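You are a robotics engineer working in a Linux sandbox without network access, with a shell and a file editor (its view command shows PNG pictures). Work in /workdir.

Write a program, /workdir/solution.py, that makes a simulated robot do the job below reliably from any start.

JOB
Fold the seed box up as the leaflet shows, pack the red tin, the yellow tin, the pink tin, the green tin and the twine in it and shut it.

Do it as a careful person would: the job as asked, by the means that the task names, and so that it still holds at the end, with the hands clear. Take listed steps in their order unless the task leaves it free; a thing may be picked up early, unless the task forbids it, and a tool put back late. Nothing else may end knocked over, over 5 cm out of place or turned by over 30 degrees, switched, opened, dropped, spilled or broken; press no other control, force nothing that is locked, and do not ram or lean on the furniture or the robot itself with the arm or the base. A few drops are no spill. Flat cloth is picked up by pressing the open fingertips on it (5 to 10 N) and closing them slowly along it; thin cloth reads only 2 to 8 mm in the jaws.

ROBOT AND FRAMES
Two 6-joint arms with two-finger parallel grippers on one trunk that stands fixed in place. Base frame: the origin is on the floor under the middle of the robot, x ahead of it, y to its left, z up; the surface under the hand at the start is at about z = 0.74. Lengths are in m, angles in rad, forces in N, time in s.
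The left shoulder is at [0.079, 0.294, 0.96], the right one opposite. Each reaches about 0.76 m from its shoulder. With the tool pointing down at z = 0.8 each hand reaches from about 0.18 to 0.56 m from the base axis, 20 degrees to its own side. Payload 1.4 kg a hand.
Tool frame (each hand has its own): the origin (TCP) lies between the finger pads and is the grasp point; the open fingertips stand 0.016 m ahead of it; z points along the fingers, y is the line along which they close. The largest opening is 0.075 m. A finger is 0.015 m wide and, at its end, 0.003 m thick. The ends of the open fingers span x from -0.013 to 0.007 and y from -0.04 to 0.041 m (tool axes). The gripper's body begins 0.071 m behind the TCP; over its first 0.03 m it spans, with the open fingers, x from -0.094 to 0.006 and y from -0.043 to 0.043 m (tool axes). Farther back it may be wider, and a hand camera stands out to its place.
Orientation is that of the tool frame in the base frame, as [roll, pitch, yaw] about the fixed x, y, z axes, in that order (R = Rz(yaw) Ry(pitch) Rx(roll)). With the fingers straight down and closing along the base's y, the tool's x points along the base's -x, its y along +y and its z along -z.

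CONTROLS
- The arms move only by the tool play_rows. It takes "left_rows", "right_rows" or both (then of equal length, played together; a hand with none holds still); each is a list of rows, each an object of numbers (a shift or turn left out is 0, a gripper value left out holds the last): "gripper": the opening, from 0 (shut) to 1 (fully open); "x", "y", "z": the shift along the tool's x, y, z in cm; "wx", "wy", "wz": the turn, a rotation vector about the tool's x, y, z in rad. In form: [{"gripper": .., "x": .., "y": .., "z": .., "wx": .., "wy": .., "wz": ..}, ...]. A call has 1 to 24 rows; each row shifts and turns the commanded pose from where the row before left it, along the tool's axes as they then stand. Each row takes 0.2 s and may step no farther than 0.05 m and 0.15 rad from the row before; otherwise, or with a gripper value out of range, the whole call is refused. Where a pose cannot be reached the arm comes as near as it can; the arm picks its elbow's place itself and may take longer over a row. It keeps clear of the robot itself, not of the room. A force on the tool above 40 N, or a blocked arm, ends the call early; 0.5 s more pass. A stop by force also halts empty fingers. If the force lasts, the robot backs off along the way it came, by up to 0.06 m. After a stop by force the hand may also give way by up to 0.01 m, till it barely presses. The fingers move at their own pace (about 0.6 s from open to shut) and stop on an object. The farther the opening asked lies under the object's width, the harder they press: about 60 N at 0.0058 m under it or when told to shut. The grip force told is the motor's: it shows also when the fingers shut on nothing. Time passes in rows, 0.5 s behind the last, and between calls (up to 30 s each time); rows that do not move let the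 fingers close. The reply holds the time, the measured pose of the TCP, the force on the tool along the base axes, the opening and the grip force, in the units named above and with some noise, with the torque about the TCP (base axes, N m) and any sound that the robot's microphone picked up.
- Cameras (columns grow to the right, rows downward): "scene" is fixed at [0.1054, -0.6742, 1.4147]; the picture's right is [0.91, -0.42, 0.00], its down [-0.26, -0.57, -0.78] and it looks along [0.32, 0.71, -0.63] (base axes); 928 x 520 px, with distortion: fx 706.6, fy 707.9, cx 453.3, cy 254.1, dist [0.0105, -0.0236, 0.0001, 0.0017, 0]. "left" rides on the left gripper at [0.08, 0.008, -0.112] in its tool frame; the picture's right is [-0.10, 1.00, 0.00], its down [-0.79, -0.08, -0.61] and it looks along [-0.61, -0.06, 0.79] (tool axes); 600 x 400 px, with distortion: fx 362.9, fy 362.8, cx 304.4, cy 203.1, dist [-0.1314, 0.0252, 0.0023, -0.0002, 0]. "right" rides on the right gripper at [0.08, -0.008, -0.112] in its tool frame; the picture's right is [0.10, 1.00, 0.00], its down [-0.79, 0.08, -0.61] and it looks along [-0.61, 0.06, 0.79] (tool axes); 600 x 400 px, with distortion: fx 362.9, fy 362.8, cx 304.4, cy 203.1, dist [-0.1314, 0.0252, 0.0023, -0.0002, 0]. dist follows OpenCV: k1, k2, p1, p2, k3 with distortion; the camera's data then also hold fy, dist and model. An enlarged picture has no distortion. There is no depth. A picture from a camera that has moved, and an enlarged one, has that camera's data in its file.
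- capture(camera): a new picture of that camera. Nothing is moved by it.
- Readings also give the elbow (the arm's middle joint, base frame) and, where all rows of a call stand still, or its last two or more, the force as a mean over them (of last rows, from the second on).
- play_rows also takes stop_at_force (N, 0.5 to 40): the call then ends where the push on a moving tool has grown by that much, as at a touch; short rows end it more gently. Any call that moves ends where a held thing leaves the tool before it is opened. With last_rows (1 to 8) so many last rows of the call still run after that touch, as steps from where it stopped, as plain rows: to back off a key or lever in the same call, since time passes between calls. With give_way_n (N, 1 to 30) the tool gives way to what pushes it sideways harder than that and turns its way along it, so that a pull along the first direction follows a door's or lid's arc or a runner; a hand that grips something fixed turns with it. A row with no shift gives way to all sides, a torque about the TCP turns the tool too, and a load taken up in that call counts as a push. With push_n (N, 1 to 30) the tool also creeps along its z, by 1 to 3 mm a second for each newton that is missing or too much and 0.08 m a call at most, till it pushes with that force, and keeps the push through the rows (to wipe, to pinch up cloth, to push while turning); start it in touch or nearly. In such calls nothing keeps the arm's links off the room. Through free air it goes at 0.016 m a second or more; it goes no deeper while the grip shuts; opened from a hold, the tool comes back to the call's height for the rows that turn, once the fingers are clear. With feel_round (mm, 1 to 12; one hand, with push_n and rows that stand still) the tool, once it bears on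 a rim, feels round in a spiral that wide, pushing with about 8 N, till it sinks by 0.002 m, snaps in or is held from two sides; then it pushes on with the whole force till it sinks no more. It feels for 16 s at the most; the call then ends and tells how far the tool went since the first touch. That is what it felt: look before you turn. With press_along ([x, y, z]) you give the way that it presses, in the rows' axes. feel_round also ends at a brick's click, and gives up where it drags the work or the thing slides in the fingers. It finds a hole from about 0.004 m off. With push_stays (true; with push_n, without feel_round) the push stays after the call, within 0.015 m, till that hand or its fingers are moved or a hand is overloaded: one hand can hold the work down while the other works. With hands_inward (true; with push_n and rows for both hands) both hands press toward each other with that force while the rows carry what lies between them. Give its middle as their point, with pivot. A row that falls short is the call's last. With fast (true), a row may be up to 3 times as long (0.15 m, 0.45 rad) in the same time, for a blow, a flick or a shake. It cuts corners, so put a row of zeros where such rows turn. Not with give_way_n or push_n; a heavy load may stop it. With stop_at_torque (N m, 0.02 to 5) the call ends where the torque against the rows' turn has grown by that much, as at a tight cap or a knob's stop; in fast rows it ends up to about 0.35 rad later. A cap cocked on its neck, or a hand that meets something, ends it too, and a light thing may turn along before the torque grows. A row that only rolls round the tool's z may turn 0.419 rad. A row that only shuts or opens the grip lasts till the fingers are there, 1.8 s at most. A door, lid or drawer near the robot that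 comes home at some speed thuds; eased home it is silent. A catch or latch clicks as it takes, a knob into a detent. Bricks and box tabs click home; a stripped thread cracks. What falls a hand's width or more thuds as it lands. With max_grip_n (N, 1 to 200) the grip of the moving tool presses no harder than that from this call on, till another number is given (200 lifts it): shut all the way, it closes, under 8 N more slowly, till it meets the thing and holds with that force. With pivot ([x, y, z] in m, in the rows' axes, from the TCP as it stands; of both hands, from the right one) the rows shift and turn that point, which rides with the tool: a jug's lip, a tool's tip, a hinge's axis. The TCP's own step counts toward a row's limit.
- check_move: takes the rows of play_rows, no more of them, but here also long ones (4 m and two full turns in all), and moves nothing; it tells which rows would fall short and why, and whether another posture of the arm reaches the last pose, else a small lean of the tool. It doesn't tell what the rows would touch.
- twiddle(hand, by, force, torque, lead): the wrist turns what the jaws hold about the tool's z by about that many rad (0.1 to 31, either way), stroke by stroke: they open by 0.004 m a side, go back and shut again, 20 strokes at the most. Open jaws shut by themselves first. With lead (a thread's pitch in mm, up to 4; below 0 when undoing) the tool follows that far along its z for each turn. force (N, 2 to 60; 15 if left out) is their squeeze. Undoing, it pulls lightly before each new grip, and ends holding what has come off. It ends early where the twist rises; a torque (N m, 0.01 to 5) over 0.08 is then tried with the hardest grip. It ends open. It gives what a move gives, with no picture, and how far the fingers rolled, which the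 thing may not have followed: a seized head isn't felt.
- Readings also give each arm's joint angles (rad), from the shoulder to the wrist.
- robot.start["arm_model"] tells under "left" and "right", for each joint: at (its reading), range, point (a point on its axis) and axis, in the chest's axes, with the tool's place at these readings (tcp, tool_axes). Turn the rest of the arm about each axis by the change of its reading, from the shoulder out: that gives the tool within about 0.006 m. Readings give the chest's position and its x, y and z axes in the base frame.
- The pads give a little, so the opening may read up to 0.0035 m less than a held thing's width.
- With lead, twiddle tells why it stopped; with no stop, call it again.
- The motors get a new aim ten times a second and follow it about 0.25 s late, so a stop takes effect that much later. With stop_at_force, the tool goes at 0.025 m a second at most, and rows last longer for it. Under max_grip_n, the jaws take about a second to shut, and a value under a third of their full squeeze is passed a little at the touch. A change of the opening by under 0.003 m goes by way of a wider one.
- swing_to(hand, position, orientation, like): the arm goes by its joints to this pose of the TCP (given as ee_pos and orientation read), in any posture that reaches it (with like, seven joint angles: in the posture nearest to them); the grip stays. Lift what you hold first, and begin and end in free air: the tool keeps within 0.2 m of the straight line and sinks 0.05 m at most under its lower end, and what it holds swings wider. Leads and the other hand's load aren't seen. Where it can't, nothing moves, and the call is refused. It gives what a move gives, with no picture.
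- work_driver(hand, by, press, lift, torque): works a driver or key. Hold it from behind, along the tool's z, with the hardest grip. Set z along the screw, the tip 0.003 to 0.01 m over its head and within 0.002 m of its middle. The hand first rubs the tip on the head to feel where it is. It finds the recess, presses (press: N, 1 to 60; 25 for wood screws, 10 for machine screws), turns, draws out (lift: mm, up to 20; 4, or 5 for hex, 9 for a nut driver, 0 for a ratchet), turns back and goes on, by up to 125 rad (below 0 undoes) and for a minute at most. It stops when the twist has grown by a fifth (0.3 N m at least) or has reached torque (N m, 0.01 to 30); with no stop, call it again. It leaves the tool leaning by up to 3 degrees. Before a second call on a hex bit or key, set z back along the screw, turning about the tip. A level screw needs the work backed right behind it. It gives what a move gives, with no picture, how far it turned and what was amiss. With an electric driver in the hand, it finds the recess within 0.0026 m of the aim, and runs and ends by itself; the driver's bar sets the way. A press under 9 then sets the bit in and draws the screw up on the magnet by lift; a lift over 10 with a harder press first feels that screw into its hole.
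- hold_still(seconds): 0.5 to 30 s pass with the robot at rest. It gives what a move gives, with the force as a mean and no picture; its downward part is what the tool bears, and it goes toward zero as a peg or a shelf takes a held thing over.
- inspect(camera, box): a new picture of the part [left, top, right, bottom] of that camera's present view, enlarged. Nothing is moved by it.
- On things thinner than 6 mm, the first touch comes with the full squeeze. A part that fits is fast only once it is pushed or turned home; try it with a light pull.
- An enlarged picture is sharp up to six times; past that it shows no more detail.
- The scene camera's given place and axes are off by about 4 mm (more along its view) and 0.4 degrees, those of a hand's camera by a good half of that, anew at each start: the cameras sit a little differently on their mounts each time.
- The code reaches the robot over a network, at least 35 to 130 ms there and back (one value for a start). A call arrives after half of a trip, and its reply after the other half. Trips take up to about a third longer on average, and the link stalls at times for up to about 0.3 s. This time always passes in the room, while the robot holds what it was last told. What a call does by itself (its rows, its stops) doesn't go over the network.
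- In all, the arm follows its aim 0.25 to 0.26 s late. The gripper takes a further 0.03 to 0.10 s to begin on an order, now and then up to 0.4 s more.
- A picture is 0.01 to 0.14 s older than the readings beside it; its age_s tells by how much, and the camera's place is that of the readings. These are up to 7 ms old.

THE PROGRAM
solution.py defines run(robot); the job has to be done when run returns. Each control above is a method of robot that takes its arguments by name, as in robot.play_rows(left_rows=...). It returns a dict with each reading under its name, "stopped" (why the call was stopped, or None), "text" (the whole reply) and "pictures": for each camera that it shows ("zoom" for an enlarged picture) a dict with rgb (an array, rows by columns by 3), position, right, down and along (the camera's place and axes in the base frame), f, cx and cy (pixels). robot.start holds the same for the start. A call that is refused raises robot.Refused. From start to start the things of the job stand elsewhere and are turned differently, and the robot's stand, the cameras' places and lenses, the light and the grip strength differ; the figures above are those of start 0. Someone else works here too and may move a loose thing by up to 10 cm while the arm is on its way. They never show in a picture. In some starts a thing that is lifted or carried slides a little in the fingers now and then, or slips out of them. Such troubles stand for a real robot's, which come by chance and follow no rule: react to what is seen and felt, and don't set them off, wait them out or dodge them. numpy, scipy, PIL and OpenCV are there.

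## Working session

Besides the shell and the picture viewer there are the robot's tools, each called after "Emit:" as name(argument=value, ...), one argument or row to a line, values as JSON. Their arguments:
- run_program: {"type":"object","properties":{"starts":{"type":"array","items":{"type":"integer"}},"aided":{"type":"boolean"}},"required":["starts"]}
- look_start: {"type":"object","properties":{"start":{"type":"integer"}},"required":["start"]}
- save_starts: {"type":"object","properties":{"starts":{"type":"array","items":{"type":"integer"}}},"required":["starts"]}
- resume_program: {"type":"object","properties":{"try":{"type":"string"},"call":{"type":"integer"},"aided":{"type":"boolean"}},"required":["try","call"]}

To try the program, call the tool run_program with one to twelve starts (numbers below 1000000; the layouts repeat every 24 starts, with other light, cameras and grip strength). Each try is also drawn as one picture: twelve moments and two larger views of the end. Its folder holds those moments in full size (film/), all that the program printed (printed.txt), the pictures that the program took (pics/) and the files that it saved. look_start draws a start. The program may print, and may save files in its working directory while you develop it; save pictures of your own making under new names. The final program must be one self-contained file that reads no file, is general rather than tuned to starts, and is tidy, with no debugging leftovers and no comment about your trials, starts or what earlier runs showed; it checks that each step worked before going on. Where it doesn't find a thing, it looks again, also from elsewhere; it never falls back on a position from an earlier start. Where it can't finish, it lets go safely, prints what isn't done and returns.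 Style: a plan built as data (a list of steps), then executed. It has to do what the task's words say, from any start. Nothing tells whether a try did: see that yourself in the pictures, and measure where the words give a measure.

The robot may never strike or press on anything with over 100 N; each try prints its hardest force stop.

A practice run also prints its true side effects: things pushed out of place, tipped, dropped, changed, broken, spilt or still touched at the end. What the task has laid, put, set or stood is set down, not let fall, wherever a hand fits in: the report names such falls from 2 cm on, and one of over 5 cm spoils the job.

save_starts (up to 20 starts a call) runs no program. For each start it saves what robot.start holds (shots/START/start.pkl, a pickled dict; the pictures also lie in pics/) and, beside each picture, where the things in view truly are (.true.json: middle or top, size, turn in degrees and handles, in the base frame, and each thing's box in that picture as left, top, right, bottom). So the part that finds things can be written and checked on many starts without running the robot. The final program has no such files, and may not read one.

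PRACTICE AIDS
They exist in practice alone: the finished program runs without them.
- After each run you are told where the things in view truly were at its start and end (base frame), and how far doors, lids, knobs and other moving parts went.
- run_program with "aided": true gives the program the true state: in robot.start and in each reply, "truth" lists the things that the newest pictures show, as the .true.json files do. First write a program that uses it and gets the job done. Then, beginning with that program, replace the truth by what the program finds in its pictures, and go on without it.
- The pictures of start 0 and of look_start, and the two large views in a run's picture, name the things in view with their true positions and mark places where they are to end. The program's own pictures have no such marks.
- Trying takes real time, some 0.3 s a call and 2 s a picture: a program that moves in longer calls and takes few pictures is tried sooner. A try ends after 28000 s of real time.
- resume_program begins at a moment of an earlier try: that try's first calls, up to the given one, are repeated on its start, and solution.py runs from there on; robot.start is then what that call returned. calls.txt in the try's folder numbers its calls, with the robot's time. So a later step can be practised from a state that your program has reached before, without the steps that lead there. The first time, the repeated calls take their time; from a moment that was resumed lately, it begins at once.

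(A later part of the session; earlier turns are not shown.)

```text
truly, at the start (base frame, m): seed box middle [0.305, -0.009, 0.742], turned 180.0 degrees; red tin middle [0.553, -0.126, 0.755], turned 143.0 degrees; seed box inside top [0.305, -0.011, 0.743], turned 180.0 degrees; yellow tin middle [0.561, -0.061, 0.755], turned 160.0 degrees; pink tin middle [0.569, 0.005, 0.755], turned 177.0 degrees; green tin middle [0.577, 0.07, 0.755], turned -166.0 degrees; twine middle [0.585, 0.136, 0.756], turned 83.0 degrees; seed box back wall middle [0.305, -0.112, 0.742], turned to 0.0 degrees (shut 90.0, open 0.0); seed box wall top middle [0.305, 0.122, 0.742], turned to 0.0 degrees (shut 90.0, open 0.0); seed box front wall middle [0.305, 0.093, 0.742], turned to -0.0 degrees (shut 90.0, open 0.0); seed box inner wall middle [0.305, 0.15, 0.742], turned to 0.0 degrees (shut 90.0, open 0.0); seed box lid middle [0.305, -0.209, 0.742], turned to 0.5 degrees (shut 90.0, open 0.0); seed box left front ear middle [0.427, 0.093, 0.742], turned to -0.0 degrees (shut 90.0, open 0.0); seed box left back ear middle [0.427, -0.111, 0.742], turned to 0.1 degrees (shut 90.0, open 0.0); seed box right back ear middle [0.183, -0.111, 0.741], turned to 0.0 degrees (shut 90.0, open 0.0); seed box left lid wing middle [0.416, -0.212, 0.742], turned to -0.0 degrees (shut 90.0, open 0.0)
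truly, at the end (base frame, m): seed box middle [0.384, 0.025, 0.741], turned 162.0 degrees; red tin middle [0.318, 0.021, 0.753], turned 145.0 degrees; seed box inside top [0.384, 0.024, 0.743], turned 162.0 degrees; yellow tin middle [0.334, 0.062, 0.753], turned 143.0 degrees; pink tin middle [0.44, 0.027, 0.753], turned 163.0 degrees; green tin middle [0.432, -0.016, 0.753], turned 146.0 degrees; twine middle [0.378, 0.023, 0.754], turned 45.0 degrees; seed box right lid wing middle [0.273, -0.028, 0.852], turned to 99.7 degrees (shut 90.0, open 0.0); seed box wall top middle [0.407, 0.095, 0.793], turned to 86.1 degrees (shut 90.0, open 0.0); seed box front wall middle [0.408, 0.098, 0.767], turned to 89.4 degrees (shut 90.0, open 0.0); seed box inner wall middle [0.406, 0.092, 0.768], turned to 93.1 degrees (shut 90.0, open 0.0); seed box right front ear middle [0.343, 0.116, 0.768], turned to 89.6 degrees (shut 90.0, open 0.0); seed box lid flap middle [0.359, -0.052, 0.934], turned to 46.8 degrees (shut 90.0, open 0.0); seed box right side middle [0.292, 0.056, 0.767], turned to 89.0 degrees (shut 90.0, open 0.0); seed box right back ear middle [0.296, -0.023, 0.767], turned to 88.5 degrees (shut 90.0, open 0.0); seed box lid middle [0.351, -0.074, 0.85], turned to 48.3 degrees (shut 90.0, open 0.0)
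truly, parts that move: seed box back wall turns from 90 (shut) to 0 (open) degrees: 0 at the start, -0.5 to 90.6 on the way, 46.1 at the end; seed box wall top turns from 90 (shut) to 0 (open) degrees: 0 at the start, -0.9 to 88.3 on the way, 86.1 at the end; seed box front wall turns from 90 (shut) to 0 (open) degrees: -0 at the start, -4.1 to 93.5 on the way, 89.4 at the end; seed box inner wall turns from 90 (shut) to 0 (open) degrees: 0 at the start, -0.6 to 123.5 on the way, 93.1 at the end; seed box lid turns from 90 (shut) to 0 (open) degrees: 0.5 at the start, -0.1 to 88.8 on the way, 48.3 at the end; seed box left front ear turns from 90 (shut) to 0 (open) degrees: -0 at the start, -0.6 to 151.5 on the way, 89.6 at the end; seed box left back ear turns from 90 (shut) to 0 (open) degrees: 0.1 at the start, -0.5 to 151.2 on the way, 88.5 at the end; seed box right back ear turns from 90 (shut) to 0 (open) degrees: 0 at the start, 0 to 151.6 on the way, 88.5 at the end

start 4: the program ran to its end; ended at 605 s after 305 calls; force stops 0; side effects: none; picture: runs/058_start4/film.png
truly, at the start (base frame, m): seed box middle [0.357, 0.262, 0.741], turned -179.0 degrees; red tin middle [0.573, 0.266, 0.755], turned -26.0 degrees; seed box inside top [0.358, 0.26, 0.743], turned -179.0 degrees; yellow tin middle [0.578, 0.2, 0.755], turned -9.0 degrees; pink tin middle [0.583, 0.134, 0.755], turned 8.0 degrees; green tin middle [0.588, 0.068, 0.755], turned 25.0 degrees; twine middle [0.593, 0.003, 0.756], turned -86.0 degrees; red sock middle [0.264, -0.369, 0.767]; dark wooden tray middle [0.328, -0.365, 0.76], turned -90.0 degrees; red sock middle [0.397, -0.365, 0.765]; seed box front wall middle [0.355, 0.364, 0.741], turned to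 -0.0 degrees (shut 90.0, open 0.0); hand towel middle [0.34, -0.166, 0.76]; seed box right side middle [0.235, 0.259, 0.741], turned to 0.0 degrees (shut 90.0, open 0.0); seed box wall top middle [0.354, 0.393, 0.741], turned to -0.0 degrees (shut 90.0, open 0.0); seed box back wall middle [0.36, 0.16, 0.741], turned to -0.0 degrees (shut 90.0, open 0.0); seed box right front ear middle [0.233, 0.361, 0.741], turned to -0.0 degrees (shut 90.0, open 0.0)
truly, at the end (base frame, m): seed box middle [0.366, 0.248, 0.741], turned -178.0 degrees; red tin middle [0.573, 0.266, 0.755], turned -26.0 degrees; seed box inside top [0.366, 0.246, 0.743], turned -178.0 degrees; yellow tin middle [0.578, 0.2, 0.755], turned -9.0 degrees; pink tin middle [0.583, 0.134, 0.755], turned 8.0 degrees; green tin middle [0.588, 0.068, 0.755], turned 25.0 degrees; twine middle [0.593, 0.003, 0.756], turned -86.0 degrees; seed box back wall middle [0.369, 0.145, 0.742], turned to 0.0 degrees (shut 90.0, open 0.0); seed box inner wall middle [0.361, 0.407, 0.742], turned to -0.0 degrees (shut 90.0, open 0.0); seed box wall top middle [0.362, 0.379, 0.742], turned to -0.0 degrees (shut 90.0, open 0.0); seed box right back ear middle [0.295, 0.172, 0.772], turned to 88.8 degrees (shut 90.0, open 0.0); seed box front wall middle [0.363, 0.35, 0.742], turned to 0.2 degrees (shut 90.0, open 0.0); seed box left back ear middle [0.441, 0.176, 0.771], turned to 89.0 degrees (shut 90.0, open 0.0); seed box right side middle [0.265, 0.245, 0.767], turned to 80.0 degrees (shut 90.0, open 0.0); seed box right front ear middle [0.291, 0.319, 0.772], turned to 88.9 degrees (shut 90.0, open 0.0); seed box left side middle [0.467, 0.251, 0.767], turned to 80.3 degrees (shut 90.0, open 0.0)
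truly, parts that move: seed box front wall turns from 90 (shut) to 0 (open) degrees: -0 at the start, -0 to 0.2 on the way, 0.2 at the end; seed box right side turns from 90 (shut) to 0 (open) degrees: 0 at the start, 0 to 135 on the way, 80 at the end; seed box wall top turns from 90 (shut) to 0 (open) degrees: -0 at the start, -0 to -0 on the way, -0 at the end; seed box back wall turns from 90 (shut) to 0 (open) degrees: -0 at the start, -1 to 0.2 on the way, 0 at the end; seed box right front ear turns from 90 (shut) to 0 (open) degrees: -0 at the start, -1.4 to 151.5 on the way, 88.9 at the end; seed box right lid wing turns from 90 (shut) to 0 (open) degrees: 0 at the start, 0 to 0.1 on the way, 0.1 at the end; seed box right back ear turns from 90 (shut) to 0 (open) degrees: 0 at the start, -1.4 to 151.1 on the way, 88.8 at the end; seed box lid turns from 90 (shut) to 0 (open) degrees: 0 at the start, -0.1 to 1.2 on the way, 0 at the end

start 5: the program ran to its end; ended at 1551 s after 762 calls; force stops 0; side effects: none; picture: runs/058_start5/film.png
truly, at the start (base frame, m): seed box middle [0.358, 0.067, 0.741], turned 172.0 degrees; red tin middle [0.574, -0.141, 0.755], turned 143.0 degrees; seed box inside top [0.357, 0.065, 0.743], turned 172.0 degrees; yellow tin middle [0.582, -0.076, 0.755], turned 160.0 degrees; pink tin middle [0.59, -0.01, 0.755], turned 177.0 degrees; green tin middle [0.598, 0.055, 0.755], turned -166.0 degrees; twine middle [0.606, 0.121, 0.756], turned 83.0 degrees; seed box front wall middle [0.371, 0.168, 0.741], turned to -0.0 degrees (shut 90.0, open 0.0); seed box wall top middle [0.375, 0.197, 0.741], turned to -0.0 degrees (shut 90.0, open 0.0); seed box inner wall middle [0.379, 0.225,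 0.741], turned to -0.0 degrees (shut 90.0, open 0.0); seed box right front ear middle [0.25, 0.185, 0.741], turned to -0.0 degrees (shut 90.0, open 0.0); red sock middle [0.314, -0.519, 0.767]; seed box left front ear middle [0.492, 0.153, 0.741], turned to -0.0 degrees (shut 90.0, open 0.0); seed box right side middle [0.237, 0.083, 0.741], turned to 0.0 degrees (shut 90.0, open 0.0); dark wooden tray middle [0.378, -0.515, 0.76], turned -90.0 degrees; seed box left side middle [0.479, 0.051, 0.741], turned to 0.0 degrees (shut 90.0, open 0.0)
truly, at the end (base frame, m): seed box middle [0.378, 0.102, 0.741], turned 180.0 degrees; red tin middle [0.314, 0.133, 0.753], turned 123.0 degrees; seed box inside top [0.378, 0.1, 0.743], turned 180.0 degrees; yellow tin middle [0.427, 0.126, 0.753], turned 131.0 degrees; pink tin middle [0.318, 0.088, 0.753], turned 56.0 degrees; green tin middle [0.436, 0.08, 0.753], turned -172.0 degrees; twine middle [0.377, 0.096, 0.754], turned 69.0 degrees; seed box wall top middle [0.379, 0.175, 0.793], turned to 86.5 degrees (shut 90.0, open 0.0); seed box lid middle [0.378, -0.08, 0.8], turned to 25.7 degrees (shut 90.0, open 0.0); seed box right lid wing middle [0.288, -0.07, 0.816], turned to 98.0 degrees (shut 90.0, open 0.0); seed box inner wall middle [0.378, 0.171, 0.768], turned to 92.6 degrees (shut 90.0, open 0.0); seed box front wall middle [0.379, 0.178, 0.767], turned to 89.5 degrees (shut 90.0, open 0.0); seed box lid flap middle [0.377, -0.129, 0.865], turned to 67.2 degrees (shut 90.0, open 0.0); seed box right side middle [0.282, 0.102, 0.767], turned to 91.2 degrees (shut 90.0, open 0.0); seed box right back ear middle [0.311, 0.028, 0.766], turned to 88.9 degrees (shut 90.0, open 0.0); seed box back wall middle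 [0.378, 0.0, 0.748], turned to 13.9 degrees (shut 90.0, open 0.0)
truly, parts that move: seed box front wall turns from 90 (shut) to 0 (open) degrees: -0 at the start, -0.1 to 91.5 on the way, 89.5 at the end; seed box wall top turns from 90 (shut) to 0 (open) degrees: -0 at the start, -0.9 to 88.3 on the way, 86.5 at the end; seed box inner wall turns from 90 (shut) to 0 (open) degrees: -0 at the start, -0.5 to 124.1 on the way, 92.6 at the end; seed box right front ear turns from 90 (shut) to 0 (open) degrees: -0 at the start, -2.2 to 152 on the way, 89.6 at the end; seed box left front ear turns from 90 (shut) to 0 (open) degrees: -0 at the start, -0.1 to 151.8 on the way, 89.6 at the end; seed box right side turns from 90 (shut) to 0 (open) degrees: 0 at the start, 0 to 135.5 on the way, 91.2 at the end; seed box left side turns from 90 (shut) to 0 (open) degrees: 0 at the start, 0 to 134.2 on the way, 90.5 at the end; seed box right back ear turns from 90 (shut) to 0 (open) degrees: 0 at the start, -2.2 to 151.5 on the way, 88.9 at the end

start 6: the program ran to its end; ended at 1006 s after 499 calls; force stops 1, the hardest at 40 N; side effects: swap box is still touched; picture: runs/058_start6/film.png
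truly, at the start (base frame, m): seed box middle [0.344, 0.137, 0.741], turned 157.0 degrees; red tin middle [0.546, -0.117, 0.755], turned 145.0 degrees; seed box inside top [0.343, 0.136, 0.743], turned 157.0 degrees; yellow tin middle [0.552, -0.052, 0.755], turned 162.0 degrees; pink tin middle [0.557, 0.014, 0.755], turned 179.0 degrees; green tin middle [0.563, 0.08, 0.755], turned -164.0 degrees; twine middle [0.569, 0.146, 0.756], turned 85.0 degrees; seed box left lid wing middle [0.366, -0.093, 0.741], turned to 0.0 degrees (shut 90.0, open 0.0); seed box lid middle [0.265, -0.046, 0.741], turned to 0.0 degrees (shut 90.0, open 0.0); seed box lid flap middle [0.228, -0.131, 0.741], turned to 0.0 degrees (shut 90.0, open 0.0); hand towel middle [0.34, -0.267, 0.76]; seed box left back ear middle [0.416, -0.005, 0.741], turned to 0.0 degrees (shut 90.0, open 0.0); seed box back wall middle [0.303, 0.043, 0.741], turned to -0.0 degrees (shut 90.0, open 0.0); seed box right side middle [0.232, 0.186, 0.741], turned to 0.0 degrees (shut 90.0, open 0.0); seed box right lid wing middle [0.161, -0.004, 0.741], turned to 0.0 degrees (shut 90.0, open 0.0); seed box front wall middle [0.385, 0.231, 0.741], turned to -0.0 degrees (shut 90.0, open 0.0)
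truly, at the end (base frame, m): seed box middle [0.378, 0.127, 0.741], turned 176.0 degrees; red tin middle [0.546, -0.117, 0.755], turned 145.0 degrees; seed box inside top [0.378, 0.126, 0.743], turned 176.0 degrees; yellow tin middle [0.552, -0.052, 0.755], turned 162.0 degrees; green tin middle [0.563, 0.08, 0.755], turned -164.0 degrees; twine middle [0.569, 0.146, 0.756], turned 85.0 degrees; seed box back wall middle [0.371, 0.025, 0.741], turned to 0.1 degrees (shut 90.0, open 0.0); seed box right front ear middle [0.304, 0.21, 0.777], turned to 83.7 degrees (shut 90.0, open 0.0); seed box inner wall middle [0.388, 0.256, 0.783], turned to 60.2 degrees (shut 90.0, open 0.0); seed box right back ear middle [0.292, 0.059, 0.776], turned to 87.5 degrees (shut 90.0, open 0.0); seed box front wall middle [0.386, 0.229, 0.748], turned to 14.3 degrees (shut 90.0, open 0.0); seed box left back ear middle [0.445, 0.049, 0.771], turned to 89.2 degrees (shut 90.0, open 0.0); seed box wall top middle [0.388, 0.256, 0.756], turned to 21.3 degrees (shut 90.0, open 0.0); seed box left front ear middle [0.456, 0.195, 0.772], turned to 89.4 degrees (shut 90.0, open 0.0); seed box right side middle [0.272, 0.136, 0.765], turned to 65.5 degrees (shut 90.0, open 0.0); seed box left side middle [0.479, 0.12, 0.767], turned to 80.3 degrees (shut 90.0, open 0.0)
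truly, parts that move: seed box left lid wing turns from 90 (shut) to 0 (open) degrees: 0 at the start, 0 to 0.1 on the way, 0.1 at the end; seed box lid turns from 90 (shut) to 0 (open) degrees: 0 at the start, -0.2 to 0.4 on the way, 0 at the end; seed box lid flap turns from 90 (shut) to 0 (open) degrees: 0 at the start, 0 to 0.2 on the way, 0.1 at the end; seed box left back ear turns from 90 (shut) to 0 (open) degrees: 0 at the start, -2.4 to 152.2 on the way, 89.2 at the end; seed box back wall turns from 90 (shut) to 0 (open) degrees: -0 at the start, -0.6 to 3.8 on the way, 0.1 at the end; seed box right side turns from 90 (shut) to 0 (open) degrees: 0 at the start, 0 to 135.4 on the way, 65.5 at the end; seed box right lid wing turns from 90 (shut) to 0 (open) degrees: 0 at the start, 0 to 0.1 on the way, 0.1 at the end; seed box front wall turns from 90 (shut) to 0 (open) degrees: -0 at the start, -0 to 92.9 on the way, 14.3 at the end

start 7: the program ran to its end; ended at 776 s after 392 calls; force stops 1, the hardest at 40 N; side effects: none; picture: runs/058_start7/film.png
truly, at the start (base frame, m): seed box middle [0.295, 0.017, 0.741], turned 156.0 degrees; red tin middle [0.604, -0.138, 0.755], turned 153.0 degrees; seed box inside top [0.294, 0.016, 0.743], turned 156.0 degrees; yellow tin middle [0.601, -0.072, 0.755], turned 170.0 degrees; pink tin middle [0.598, -0.006, 0.755], turned -173.0 degrees; green tin middle [0.595, 0.06, 0.755], turned -156.0 degrees; twine middle [0.592, 0.125, 0.756], turned 93.0 degrees; seed box front wall middle [0.336, 0.111, 0.741], turned to -0.0 degrees (shut 90.0, open 0.0); seed box wall top middle [0.348, 0.137, 0.741], turned to -0.0 degrees (shut 90.0, open 0.0); seed box left back ear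 middle [0.365, -0.125, 0.741], turned to 0.0 degrees (shut 90.0, open 0.0); seed box inner wall middle [0.36, 0.163, 0.741], turned to -0.0 degrees (shut 90.0, open 0.0); seed box left lid wing middle [0.315, -0.213, 0.741], turned to 0.0 degrees (shut 90.0, open 0.0); seed box back wall middle [0.253, -0.076, 0.741], turned to -0.0 degrees (shut 90.0, open 0.0); seed box left side middle [0.407, -0.032, 0.741], turned to -0.0 degrees (shut 90.0, open 0.0); seed box lid middle [0.214, -0.165, 0.741], turned to -0.0 degrees (shut 90.0, open 0.0); seed box left front ear middle [0.448, 0.061, 0.741], turned to -0.0 degrees (shut 90.0, open 0.0)
truly, at the end (base frame, m): seed box middle [0.386, 0.037, 0.742], turned 174.0 degrees; red tin middle [0.604, -0.138, 0.755], turned 153.0 degrees; seed box inside top [0.386, 0.036, 0.743], turned 174.0 degrees; yellow tin middle [0.601, -0.072, 0.755], turned 170.0 degrees; pink tin middle [0.598, -0.006, 0.755], turned -173.0 degrees; green tin middle [0.595, 0.06, 0.755], turned -156.0 degrees; twine middle [0.592, 0.125, 0.756], turned 93.0 degrees; seed box inner wall middle [0.398, 0.152, 0.81], turned to 38.6 degrees (shut 90.0, open 0.0); seed box wall top middle [0.398, 0.149, 0.783], turned to 0.6 degrees (shut 90.0, open 0.0); seed box front wall middle [0.396, 0.13, 0.761], turned to 48.9 degrees (shut 90.0, open 0.0); seed box left front ear middle [0.466, 0.103, 0.772], turned to 89.4 degrees (shut 90.0, open 0.0); seed box right front ear middle [0.321, 0.118, 0.773], turned to 89.4 degrees (shut 90.0, open 0.0); seed box left side middle [0.487, 0.027, 0.767], turned to 79.9 degrees (shut 90.0, open 0.0); seed box right side middle [0.285, 0.048, 0.767], turned to 77.3 degrees (shut 90.0, open 0.0); seed box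 left back ear middle [0.451, -0.044, 0.772], turned to 88.4 degrees (shut 90.0, open 0.0); seed box right back ear middle [0.305, -0.028, 0.773], turned to 89.1 degrees (shut 90.0, open 0.0)
truly, parts that move: seed box front wall turns from 90 (shut) to 0 (open) degrees: -0 at the start, -2.6 to 92.5 on the way, 48.9 at the end; seed box wall top turns from 90 (shut) to 0 (open) degrees: -0 at the start, -1.1 to 10.4 on the way, 0.6 at the end; seed box left back ear turns from 90 (shut) to 0 (open) degrees: 0 at the start, -2.6 to 150.6 on the way, 88.4 at the end; seed box inner wall turns from 90 (shut) to 0 (open) degrees: -0 at the start, -0.7 to 80.2 on the way, 38.6 at the end; seed box left lid wing turns from 90 (shut) to 0 (open) degrees: 0 at the start, 0 to 0.4 on the way, 0.3 at the end; seed box back wall turns from 90 (shut) to 0 (open) degrees: -0 at the start, -1 to 0.7 on the way, 0 at the end; seed box left side turns from 90 (shut) to 0 (open) degrees: -0 at the start, -0 to 135.7 on the way, 79.9 at the end; seed box lid turns from 90 (shut) to 0 (open) degrees: -0 at the start, -0.1 to 0.4 on the way, -0.1 at the end

start 8: the program ran to its end; ended at 1436 s after 769 calls; force stops 0; side effects: none; picture: runs/058_start8/film.png
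truly, at the start (base frame, m): seed box middle [0.339, 0.122, 0.741], turned -162.0 degrees; red tin middle [0.652, 0.096, 0.755], turned -32.0 degrees; seed box inside top [0.339, 0.12, 0.743], turned -162.0 degrees; yellow tin middle [0.649, 0.03, 0.755], turned -15.0 degrees; pink tin middle [0.647, -0.036, 0.755], turned 2.0 degrees; green tin middle [0.644, -0.102, 0.755], turned 19.0 degrees; twine middle [0.642, -0.168, 0.756], turned -92.0 degrees; seed box front wall middle [0.306, 0.219, 0.741], turned to -0.0 degrees (shut 90.0, open 0.0); seed box wall top middle [0.297, 0.246, 0.741], turned to -0.0 degrees (shut 90.0, open 0.0); seed box inner wall middle [0.288, 0.273, 0.741], turned to -0.0 degrees (shut 90.0, open 0.0); seed box left front ear middle [0.422, 0.258, 0.741], turned to -0.0 degrees (shut 90.0, open 0.0); seed box left side middle [0.455, 0.161, 0.741], turned to 0.0 degrees (shut 90.0, open 0.0); red sock middle [0.314, -0.519, 0.767]; seed box right front ear middle [0.191, 0.18, 0.741], turned to -0.0 degrees (shut 90.0, open 0.0); seed box right side middle [0.223, 0.083, 0.741], turned to -0.0 degrees (shut 90.0, open 0.0); seed box back wall middle [0.371, 0.025, 0.741], turned to -0.0 degrees (shut 90.0, open 0.0)
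truly, at the end (base frame, m): seed box middle [0.382, 0.087, 0.741], turned -180.0 degrees; red sock middle [0.314, -0.519, 0.767]; dark wooden tray middle [0.378, -0.515, 0.76], turned -90.0 degrees; hand towel middle [0.39, -0.316, 0.76]; red sock middle [0.447, -0.515, 0.765]; seed box wall top middle [0.382, 0.16, 0.793], turned to 86.9 degrees (shut 90.0, open 0.0); seed box right front ear middle [0.315, 0.16, 0.767], turned to 89.6 degrees (shut 90.0, open 0.0); seed box front wall middle [0.382, 0.163, 0.767], turned to 89.4 degrees (shut 90.0, open 0.0); green t-shirt middle [0.61, 0.39, 0.779]; seed box inner wall middle [0.382, 0.156, 0.768], turned to 92.3 degrees (shut 90.0, open 0.0); seed box lid flap middle [0.382, 0.152, 0.765], turned to 85.0 degrees (shut 90.0, open 0.0); folded grey t-shirt middle [0.673, -0.484, 0.771], turned -89.0 degrees
truly, parts that move: seed box front wall turns from 90 (shut) to 0 (open) degrees: -0 at the start, -0.1 to 92.7 on the way, 89.4 at the end; seed box wall top turns from 90 (shut) to 0 (open) degrees: -0 at the start, -0.9 to 88.4 on the way, 86.9 at the end; seed box inner wall turns from 90 (shut) to 0 (open) degrees: -0 at the start, -0.5 to 123.2 on the way, 92.3 at the end; seed box left front ear turns from 90 (shut) to 0 (open) degrees: -0 at the start, -3 to 152 on the way, 89.6 at the end; seed box left side turns from 90 (shut) to 0 (open) degrees: 0 at the start, 0 to 136 on the way, 89.7 at the end; seed box right front ear turns from 90 (shut) to 0 (open) degrees: -0 at the start, -1.5 to 151.9 on the way, 89.6 at the end; seed box right side turns from 90 (shut) to 0 (open) degrees: -0 at the start, -0 to 135.1 on the way, 89.7 at the end; seed box back wall turns from 90 (shut) to 0 (open)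 degrees: -0 at the start, -1.3 to 90.5 on the way, 87.7 at the end

start 9: the program ran to its end; ended at 210 s after 105 calls; force stops 0; side effects: none; picture: runs/058_start9/film.png
truly, at the start (base frame, m): seed box middle [0.298, 0.263, 0.741], turned 177.0 degrees; red tin middle [0.621, 0.008, 0.755], turned 147.0 degrees; seed box inside top [0.298, 0.261, 0.743], turned 177.0 degrees; yellow tin middle [0.625, 0.074, 0.755], turned 164.0 degrees; pink tin middle [0.629, 0.14, 0.755], turned -179.0 degrees; green tin middle [0.633, 0.205, 0.755], turned -162.0 degrees; twine middle [0.637, 0.271, 0.756], turned 87.0 degrees; red sock middle [0.264, -0.369, 0.767]; dark wooden tray middle [0.328, -0.365, 0.76], turned -90.0 degrees; red sock middle [0.397, -0.365, 0.765]; seed box back wall middle [0.292, 0.161, 0.741], turned to -0.0 degrees (shut 90.0, open 0.0); seed box left side middle [0.42, 0.257, 0.741], turned to 0.0 degrees (shut 90.0, open 0.0); seed box front wall middle [0.303, 0.365, 0.741], turned to -0.0 degrees (shut 90.0, open 0.0); seed box left back ear middle [0.414, 0.155, 0.741], turned to 0.0 degrees (shut 90.0, open 0.0); seed box right side middle [0.176, 0.27, 0.741], turned to 0.0 degrees (shut 90.0, open 0.0); seed box wall top middle [0.305, 0.394, 0.741], turned to -0.0 degrees (shut 90.0, open 0.0)
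truly, at the end (base frame, m): seed box middle [0.298, 0.263, 0.741], turned 177.0 degrees; red tin middle [0.621, 0.008, 0.755], turned 147.0 degrees; seed box inside top [0.298, 0.261, 0.743], turned 177.0 degrees; twine middle [0.637, 0.271, 0.756], turned 87.0 degrees; seed box left side middle [0.42, 0.257, 0.742], turned to 0.0 degrees (shut 90.0, open 0.0); seed box back wall middle [0.292, 0.161, 0.742], turned to 0.0 degrees (shut 90.0, open 0.0); seed box left front ear middle [0.425, 0.359, 0.742], turned to -0.0 degrees (shut 90.0, open 0.0); seed box left back ear middle [0.414, 0.155, 0.742], turned to 0.0 degrees (shut 90.0, open 0.0); seed box right side middle [0.176, 0.27, 0.742], turned to 0.0 degrees (shut 90.0, open 0.0); seed box front wall middle [0.303, 0.365, 0.742], turned to 0.0 degrees (shut 90.0, open 0.0); seed box right back ear middle [0.171, 0.168, 0.742], turned to 0.0 degrees (shut 90.0, open 0.0); seed box lid middle [0.287, 0.064, 0.742], turned to -0.0 degrees (shut 90.0, open 0.0); seed box wall top middle [0.305, 0.394, 0.742], turned to 0.0 degrees (shut 90.0, open 0.0); seed box inner wall middle [0.306, 0.423, 0.742], turned to 0.0 degrees (shut 90.0, open 0.0); seed box right front ear middle [0.181, 0.372, 0.742], turned to -0.0 degrees (shut 90.0, open 0.0); seed box left lid wing middle [0.398, 0.055, 0.742], turned to 0.0 degrees (shut 90.0, open 0.0)
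truly, parts that move: seed box back wall turns from 90 (shut) to 0 (open) degrees: -0 at the start, -0 to -0 on the way, 0 at the end; seed box left side turns from 90 (shut) to 0 (open) degrees: 0 at the start, 0 to 0 on the way, 0 at the end; seed box front wall turns from 90 (shut) to 0 (open) degrees: -0 at the start, -0 to -0 on the way, 0 at the end; seed box left back ear turns from 90 (shut) to 0 (open) degrees: 0 at the start, 0 to 0 on the way, 0 at the end; seed box right side turns from 90 (shut) to 0 (open) degrees: 0 at the start, 0 to 0 on the way, 0 at the end; seed box wall top turns from 90 (shut) to 0 (open) degrees: -0 at the start, -0 to -0 on the way, 0 at the end; seed box lid turns from 90 (shut) to 0 (open) degrees: 0 at the start, 0 to 0 on the way, -0 at the end; seed box left lid wing turns from 90 (shut) to 0 (open) degrees: 0 at the start, 0 to 0 on the way, 0 at the end

start 10: the program ran to its end; ended at 1299 s after 676 calls; force stops 0; side effects: none; picture: runs/058_start10/film.png
truly, at the start (base frame, m): seed box middle [0.392, 0.126, 0.741], turned 161.0 degrees; red tin middle [0.635, 0.097, 0.755], turned -31.0 degrees; seed box inside top [0.391, 0.125, 0.743], turned 161.0 degrees; yellow tin middle [0.634, 0.031, 0.755], turned -14.0 degrees; pink tin middle [0.633, -0.035, 0.755], turned 3.0 degrees; green tin middle [0.633, -0.101, 0.755], turned 20.0 degrees; twine middle [0.632, -0.167, 0.756], turned -91.0 degrees; seed box lid flap middle [0.296, -0.149, 0.741], turned to 0.0 degrees (shut 90.0, open 0.0); seed box right side middle [0.277, 0.167, 0.741], turned to 0.0 degrees (shut 90.0, open 0.0); seed box lid middle [0.326, -0.062, 0.741], turned to 0.0 degrees (shut 90.0, open 0.0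); seed box right front ear middle [0.311, 0.263, 0.741], turned to -0.0 degrees (shut 90.0, open 0.0); seed box front wall middle [0.426, 0.223, 0.741], turned to -0.0 degrees (shut 90.0, open 0.0); seed box wall top middle [0.435, 0.25, 0.741], turned to -0.0 degrees (shut 90.0, open 0.0); seed box inner wall middle [0.445, 0.277, 0.741], turned to -0.0 degrees (shut 90.0, open 0.0); hand towel middle [0.39, -0.267, 0.76]; seed box left lid wing middle [0.43, -0.102, 0.741], turned to 0.0 degrees (shut 90.0, open 0.0)
truly, at the end (base frame, m): seed box middle [0.388, 0.144, 0.741], turned 178.0 degrees; red sock middle [0.314, -0.469, 0.767]; dark wooden tray middle [0.378, -0.465, 0.76], turned -90.0 degrees; red sock middle [0.447, -0.465, 0.765]; hand towel middle [0.39, -0.266, 0.76]; seed box right front ear middle [0.323, 0.22, 0.767], turned to 89.6 degrees (shut 90.0, open 0.0); seed box wall top middle [0.391, 0.217, 0.793], turned to 87.6 degrees (shut 90.0, open 0.0); seed box front wall middle [0.391, 0.221, 0.767], turned to 89.4 degrees (shut 90.0, open 0.0); seed box inner wall middle [0.39, 0.214, 0.768], turned to 91.6 degrees (shut 90.0, open 0.0); seed box lid flap middle [0.39, 0.209, 0.765], turned to 84.9 degrees (shut 90.0, open 0.0); seed box right side middle [0.291, 0.147, 0.767], turned to 89.7 degrees (shut 90.0, open 0.0); seed box right lid wing middle [0.3, 0.142, 0.77], turned to 102.3 degrees (shut 90.0, open 0.0); green t-shirt middle [0.61, 0.44, 0.779]; seed box lid middle [0.388, 0.137, 0.789], turned to 94.9 degrees (shut 90.0, open 0.0); folded grey t-shirt middle [0.673, -0.435, 0.771], turned -89.0 degrees
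truly, parts that move: seed box lid flap turns from 90 (shut) to 0 (open) degrees: 0 at the start, 0 to 111.2 on the way, 84.9 at the end; seed box right side turns from 90 (shut) to 0 (open) degrees: 0 at the start, 0 to 135.3 on the way, 89.7 at the end; seed box lid turns from 90 (shut) to 0 (open) degrees: 0 at the start, -0.8 to 94.9 on the way, 94.9 at the end; seed box right front ear turns from 90 (shut) to 0 (open) degrees: -0 at the start, -1.9 to 151.3 on the way, 89.6 at the end; seed box front wall turns from 90 (shut) to 0 (open) degrees: -0 at the start, -0 to 93.1 on the way, 89.4 at the end; seed box wall top turns from 90 (shut) to 0 (open) degrees: -0 at the start, -1.2 to 89 on the way, 87.6 at the end; seed box inner wall turns from 90 (shut) to 0 (open) degrees: -0 at the start, -0.8 to 122.6 on the way, 91.6 at the end; seed box left lid wing turns from 90 (shut) to 0 (open) degrees: 0 at the start, 0 to 172 on the way, 102.3 at the end

start 11: the program ran to its end; ended at 1214 s after 665 calls; force stops 0; side effects: swap box is still touched; picture: runs/058_start11/film.png
truly, at the start (base frame, m): seed box middle [0.331, 0.062, 0.741], turned 150.0 degrees; red tin middle [0.638, 0.037, 0.755], turned -47.0 degrees; seed box inside top [0.33, 0.06, 0.743], turned 150.0 degrees; yellow tin middle [0.619, -0.026, 0.755], turned -30.0 degrees; pink tin middle [0.6, -0.089, 0.755], turned -13.0 degrees; green tin middle [0.581, -0.152, 0.755], turned 4.0 degrees; twine middle [0.561, -0.215, 0.756], turned -107.0 degrees; seed box left lid wing middle [0.326, -0.169, 0.741], turned to 0.0 degrees (shut 90.0, open 0.0); seed box left back ear middle [0.385, -0.087, 0.741], turned to 0.0 degrees (shut 90.0, open 0.0);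 seed box lid middle [0.231, -0.111, 0.741], turned to -0.0 degrees (shut 90.0, open 0.0); seed box front wall middle [0.382, 0.15, 0.741], turned to -0.0 degrees (shut 90.0, open 0.0); seed box right side middle [0.225, 0.123, 0.741], turned to 0.0 degrees (shut 90.0, open 0.0); seed box back wall middle [0.279, -0.027, 0.741], turned to -0.0 degrees (shut 90.0, open 0.0); seed box right front ear middle [0.276, 0.212, 0.741], turned to -0.0 degrees (shut 90.0, open 0.0); seed box lid flap middle [0.184, -0.191, 0.741], turned to 0.0 degrees (shut 90.0, open 0.0); hand towel middle [0.34, -0.367, 0.76]
truly, at the end (base frame, m): seed box middle [0.373, 0.04, 0.741], turned -175.0 degrees; red tin middle [0.638, 0.037, 0.755], turned -47.0 degrees; seed box inside top [0.374, 0.038, 0.743], turned -175.0 degrees; yellow tin middle [0.619, -0.026, 0.755], turned -30.0 degrees; pink tin middle [0.6, -0.089, 0.755], turned -13.0 degrees; seed box back wall middle [0.382, -0.062, 0.741], turned to 0.1 degrees (shut 90.0, open 0.0); seed box right back ear middle [0.307, -0.04, 0.772], turned to 88.9 degrees (shut 90.0, open 0.0); seed box left back ear middle [0.452, -0.028, 0.772], turned to 88.6 degrees (shut 90.0, open 0.0); seed box inner wall middle [0.36, 0.199, 0.742], turned to 0.2 degrees (shut 90.0, open 0.0); seed box wall top middle [0.363, 0.17, 0.742], turned to 0.1 degrees (shut 90.0, open 0.0); seed box front wall middle [0.365, 0.142, 0.742], turned to 0.3 degrees (shut 90.0, open 0.0); seed box right side middle [0.273, 0.031, 0.767], turned to 79.4 degrees (shut 90.0, open 0.0); seed box left front ear middle [0.439, 0.119, 0.772], turned to 88.8 degrees (shut 90.0, open 0.0); seed box left side middle [0.474, 0.048, 0.767], turned to 79.7 degrees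 (shut 90.0, open 0.0); seed box right front ear middle [0.295, 0.107, 0.772], turned to 88.6 degrees (shut 90.0, open 0.0); seed box lid middle [0.39, -0.159, 0.742], turned to -0.1 degrees (shut 90.0, open 0.0)
truly, parts that move: seed box left lid wing turns from 90 (shut) to 0 (open) degrees: 0 at the start, 0 to 0.1 on the way, 0.1 at the end; seed box left back ear turns from 90 (shut) to 0 (open) degrees: 0 at the start, -2.5 to 151.8 on the way, 88.6 at the end; seed box lid turns from 90 (shut) to 0 (open) degrees: -0 at the start, -0.2 to 1.8 on the way, -0.1 at the end; seed box front wall turns from 90 (shut) to 0 (open) degrees: -0 at the start, -0.8 to 0.5 on the way, 0.3 at the end; seed box right side turns from 90 (shut) to 0 (open) degrees: 0 at the start, 0 to 135.1 on the way, 79.4 at the end; seed box back wall turns from 90 (shut) to 0 (open) degrees: -0 at the start, -1.1 to 0.2 on the way, 0.1 at the end; seed box right front ear turns from 90 (shut) to 0 (open) degrees: -0 at the start, -1.5 to 151.8 on the way, 88.6 at the end; seed box lid flap turns from 90 (shut) to 0 (open) degrees: 0 at the start, 0 to 0.1 on the way, 0.1 at the end
```

```bash
cd /workdir; cat > dev/sm <<'E'
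#!/bin/bash
# sm RUN starts...: time per step and troubles
r=$1; shift; for s in "$@"; do echo -n "## $s: "; grep -E "^(==|--|TROUBLE|GIVEN|DONE)" /workdir/runs/${r}_start$s/log.txt | sed -E 's/hand out of reach, approached as far as the arm can: row [0-9]+//; s/; the commanded pose is now the measured one//' | cut -c1-${W:-190} | awk '/^==/{n=$2; t=$0; next} /^--/{printf "%s:%d ", n, $5-p; p=$5; next} /^TROUBLE/{print "\n   (" n ") " substr($0,9); next} {printf "%s", $0}'; echo; done
E
chmod +x dev/sm; dev/sm 058 0 1 2 3 4 5 6 7 8 9 10 11
```

```text
## 0: 0:102 
   (1) [<1668 in side>, <1578 in raise_panel>, <1572 in get_at>] right  (row 16: the arm would meet the other arm; short by 0.028 m and 0.087 rad) | 
1:103 2:31 3:133 4:46 5:51 6:49 7:50 8:81 
   (9) [<1768 in roll>, <1787 in seat>, <1431 in move>] stopped in row 3 (left hand): the held thing left the tool | box 381 126 10

   (9) [<1768 in roll>, <1784 in seat>, <1431 in move>] stopped in row 3 (left hand): the held thing left the tool | box 393 92 10 inner=74 top=15 front=9

   (9) [<1774 in roll>] the tabs do not click into their slots | 
GIVEN UP
## 1: 0:102 1:78 2:30 3:78 4:48 5:45 6:46 7:49 8:152 
   (9) [<1768 in roll>, <1787 in seat>, <1431 in move>] stopped in row 2 (left hand): the held thing left the tool | box 369 241 1 inner=119 top=51

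   (9) [<1768 in roll>, <1787 in seat>, <1431 in move>] stopped in row 6 (left hand): the held thing left the tool | box 371 194 2 inner=71 top=24 front=0

   (9) [<1774 in roll>] the tabs do not click into their slots | 
GIVEN UP
## 2: 0:103 1:236 2:28 3:73 4:50 5:47 6:50 7:44 8:156 
   (9) [<1755 in roll>, <1431 in move>, <439 in move>] stopped in row 2 (left hand): the held thing left the tool | box 368 34 2 NFE=90 inner=110 top=15 front=89 NS=83 FS=83

   (9) [<1768 in roll>, <1787 in seat>, <1431 in move>] stopped in row 9 (left hand): the held thing left the tool | box 368 46 1

   (9) [<1768 in roll>, <1794 in seat>, <1431 in move>] stopped in row 2 (left hand): the force on the tool passed its limit at 40 N (the readings are from after the stop) | box 368 48 5 NF
GIVEN UP
## 3: 0:104 1:74 2:24 3:85 4:48 5:44 6:50 7:45 8:133 9:63 10:136 11:30 12:80 13:96 14:31 15:27 16:27 17:34 18:26 
   (19) [<2027 in shut>] the flap does not go in | 

   (19) [<2039 in shut>, <1428 in look>, <1198 in look>] the box has shifted | 

   (19) [<1993 in shut>, <1428 in look>, <1197 in look>] the box does not look as expected | box 381 9 -19 lid=76 red [314   7 753] yellow [331  47 753] pink [437  11 753] green [429 -31 753

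   (19) [<1981 in shut>, <1428 in look>, <1198 in look>] the box has shifted | 
GIVEN UP
## 4: 0:100 1:122 2:24 3:78 4:46 5:45 6:55 7:46 
   (8) [<1706 in front>, <1574 in get_at>, <1511 in pin>] stopped in row 8 (right hand): the arm was blocked (hand on something outside) | 

   (8) [<1706 in front>, <1574 in get_at>, <1511 in pin>] stopped in row 8 (right hand): the arm was blocked (hand on something outside) | 

   (8) [<1706 in front>, <1574 in get_at>, <1511 in pin>] stopped in row 8 (right hand): the arm was blocked (hand on something outside) | box 366 248 2
GIVEN UP
## 5: 0:98 1:72 2:32 3:87 4:47 5:43 6:52 7:43 8:94 9:74 10:74 11:2 12:76 13:129 14:33 15:27 16:39 17:29 18:26 
   (19) [<2027 in shut>] the flap does not go in | 

   (19) [<2021 in shut>, <2013 in lead>, <439 in move>] stopped in row 2 (left hand): the held thing left the tool | box 377 100 1 flap=94 lid=75

   (19) [<2041 in shut>] the lid does not stay shut | 
GIVEN UP
## 6: 0:101 1:76 2:25 3:74 4:47 5:43 6:45 7:43 8:195 
   (9) [<1768 in roll>, <1787 in seat>, <1431 in move>] stopped in row 5 (left hand): the held thing left the tool | box 372 127 -4 inner=121 top=56

   (9) [<1765 in roll>, <1431 in move>, <439 in move>] stopped in row 4 (right hand): the force on the tool passed its limit at 40 N (the readings are from after the stop) | box 368 117 -5 

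   (9) [<1774 in roll>] the tabs do not click into their slots | 
GIVEN UP
## 7: 0:101 
   (1) [<1668 in side>, <1585 in raise_panel>, <1528 in lift_edge>] stopped in row 4 (right hand): the arm was blocked (hand on something outside) | box 294 17 -24 FS=7
1:130 2:29 
   (3) [<1668 in side>, <1585 in raise_panel>, <1523 in lift_edge>] stopped in row 4 (left hand): the force on the tool passed its limit at 40 N (the readings are from after the stop) | 
3:125 4:52 5:45 6:50 7:52 8:150 
   (9) [<1747 in roll>, <1568 in get_at>, <1490 in arrange>] the hands cannot get at the box where it lies | 

   (9) [<1747 in roll>, <1568 in get_at>, <1490 in arrange>] the hands cannot get at the box where it lies | 

   (9) [<1747 in roll>, <1568 in get_at>, <1490 in arrange>] the hands cannot get at the box where it lies | 
GIVEN UP
## 8: 0:101 1:188 2:26 3:79 4:45 5:46 6:46 7:41 8:92 9:60 
   (10) [<1802 in wing>, <1590 in raise_panel>, <1428 in look>] no free way back to the work | 
10:192 11:25 12:75 13:127 14:32 15:34 16:30 17:55 18:30 19:106 DONE
## 9: 0:106 
   (1) [<1668 in side>, <1578 in raise_panel>, <1574 in get_at>] stopped in row 8 (right hand): the arm was blocked (hand on something outside) | 

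   (1) [<1668 in side>, <1578 in raise_panel>, <1574 in get_at>] stopped in row 8 (right hand): the arm was blocked (hand on something outside) | 

   (1) [<1668 in side>, <1578 in raise_panel>, <1574 in get_at>] stopped in row 8 (right hand): the arm was blocked (hand on something outside) | 
GIVEN UP
## 10: 0:100 1:72 2:27 3:108 4:48 5:43 6:47 7:43 8:93 9:62 10:78 11:24 12:148 13:126 14:33 15:35 16:35 17:33 18:30 19:107 DONE
## 11: 0:100 1:71 2:26 3:76 4:44 
   (5) [<1687 in ear>, <618 in go>, <444 in travel>] right  (row 2: the arm would meet the other arm; short by 0.005 m and 0.0 rad) | 
5:71 6:52 7:43 
   (8) [<1730 in front>] the front wall does not rise | 

   (8) [<1730 in front>] the front wall does not rise | 

   (8) [<1730 in front>] the front wall does not rise | 
GIVEN UP
```

```bash
cd /workdir; ls dev; wc dev/*.py; cat dev/mk; cat dev/sm; cat dev/lg; ls runs | tail -30
```

```text
box.py
cam.py
d1.py
d2.py
d3.py
dbg.py
dry.py
drysum.py
dv.py
eyes.py
fake.py
fakehook.py
flat.py
g1.py
goods.py
job.py
kin.py
lg
maps.pkl
mk
mon.py
mot.py
off.py
old
p1.py
p2.py
p3.py
p4.py
p5.py
p6.py
plan.py
reg.py
scan.py
sm
sub.py
track.py
tt.py
world.py
    62    343   2444 dev/box.py
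    34    223   1579 dev/cam.py
     1      3     36 dev/d1.py
    39    123   2736 dev/d2.py
     2      4     63 dev/d3.py
    79    397   6021 dev/dbg.py
    20    109   1286 dev/dry.py
    12     49    631 dev/drysum.py
    35    110   1997 dev/dv.py
   183   1279  10763 dev/eyes.py
    29    121   1778 dev/fake.py
    13     58    743 dev/fakehook.py
   150   1140   8653 dev/flat.py
    29    100   1270 dev/g1.py
    81    672   5073 dev/goods.py
   757   5573  46389 dev/job.py
   127    573   3537 dev/kin.py
     8     52    708 dev/mon.py
   247   1547  11857 dev/mot.py
     9     20    522 dev/off.py
    23     68   1309 dev/p1.py
    26     80   1476 dev/p2.py
    24     98   1878 dev/p3.py
    44    204   2313 dev/p4.py
    19     42    823 dev/p5.py
    24     64   1314 dev/p6.py
    15    114    733 dev/plan.py
    25    102   1210 dev/reg.py
    25     98   1101 dev/scan.py
     8     27    349 dev/sub.py
   240   1911  14694 dev/track.py
    11     55    854 dev/tt.py
   142    784   6399 dev/world.py
  2543  16143 142539 total
#!/bin/bash
cd /workdir/dev; for f in kin cam box mot world flat track goods eyes job plan dbg "$@"; do cat $f.py; echo; echo; done > ../solution.py; python3 -m py_compile ../solution.py
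#!/bin/bash
# sm RUN starts...: time per step and troubles
r=$1; shift; for s in "$@"; do echo -n "## $s: "; grep -E "^(==|--|TROUBLE|GIVEN|DONE)" /workdir/runs/${r}_start$s/log.txt | sed -E 's/hand out of reach, approached as far as the arm can: row [0-9]+//; s/; the commanded pose is now the measured one//' | cut -c1-${W:-190} | awk '/^==/{n=$2; t=$0; next} /^--/{printf "%s:%d ", n, $5-p; p=$5; next} /^TROUBLE/{print "\n   (" n ") " substr($0,9); next} {printf "%s", $0}'; echo; done
#!/bin/bash
# lg RUN starts... (F=pattern to start from, N=lines, A=1 all lines)
r=$1; shift; for s in "$@"; do echo "## $s"; sed -n "/${F:-.}/,\$p" /workdir/runs/${r}_start$s/log.txt | if [ -z "$A" ]; then grep -v "^\[.*| $\|^look $"; else cat; fi | cut -c1-200 | head -${N:-90}; done
054_start8
054_start9
055_start0
055_start1
055_start2
055_start4
055_start5
055_start6
056_start0
056_start1
056_start11
056_start2
056_start4
056_start5
056_start6
056_start8
057_start0
057_start1
058_start0
058_start1
058_start10
058_start11
058_start2
058_start3
058_start4
058_start5
058_start6
058_start7
058_start8
058_start9
```

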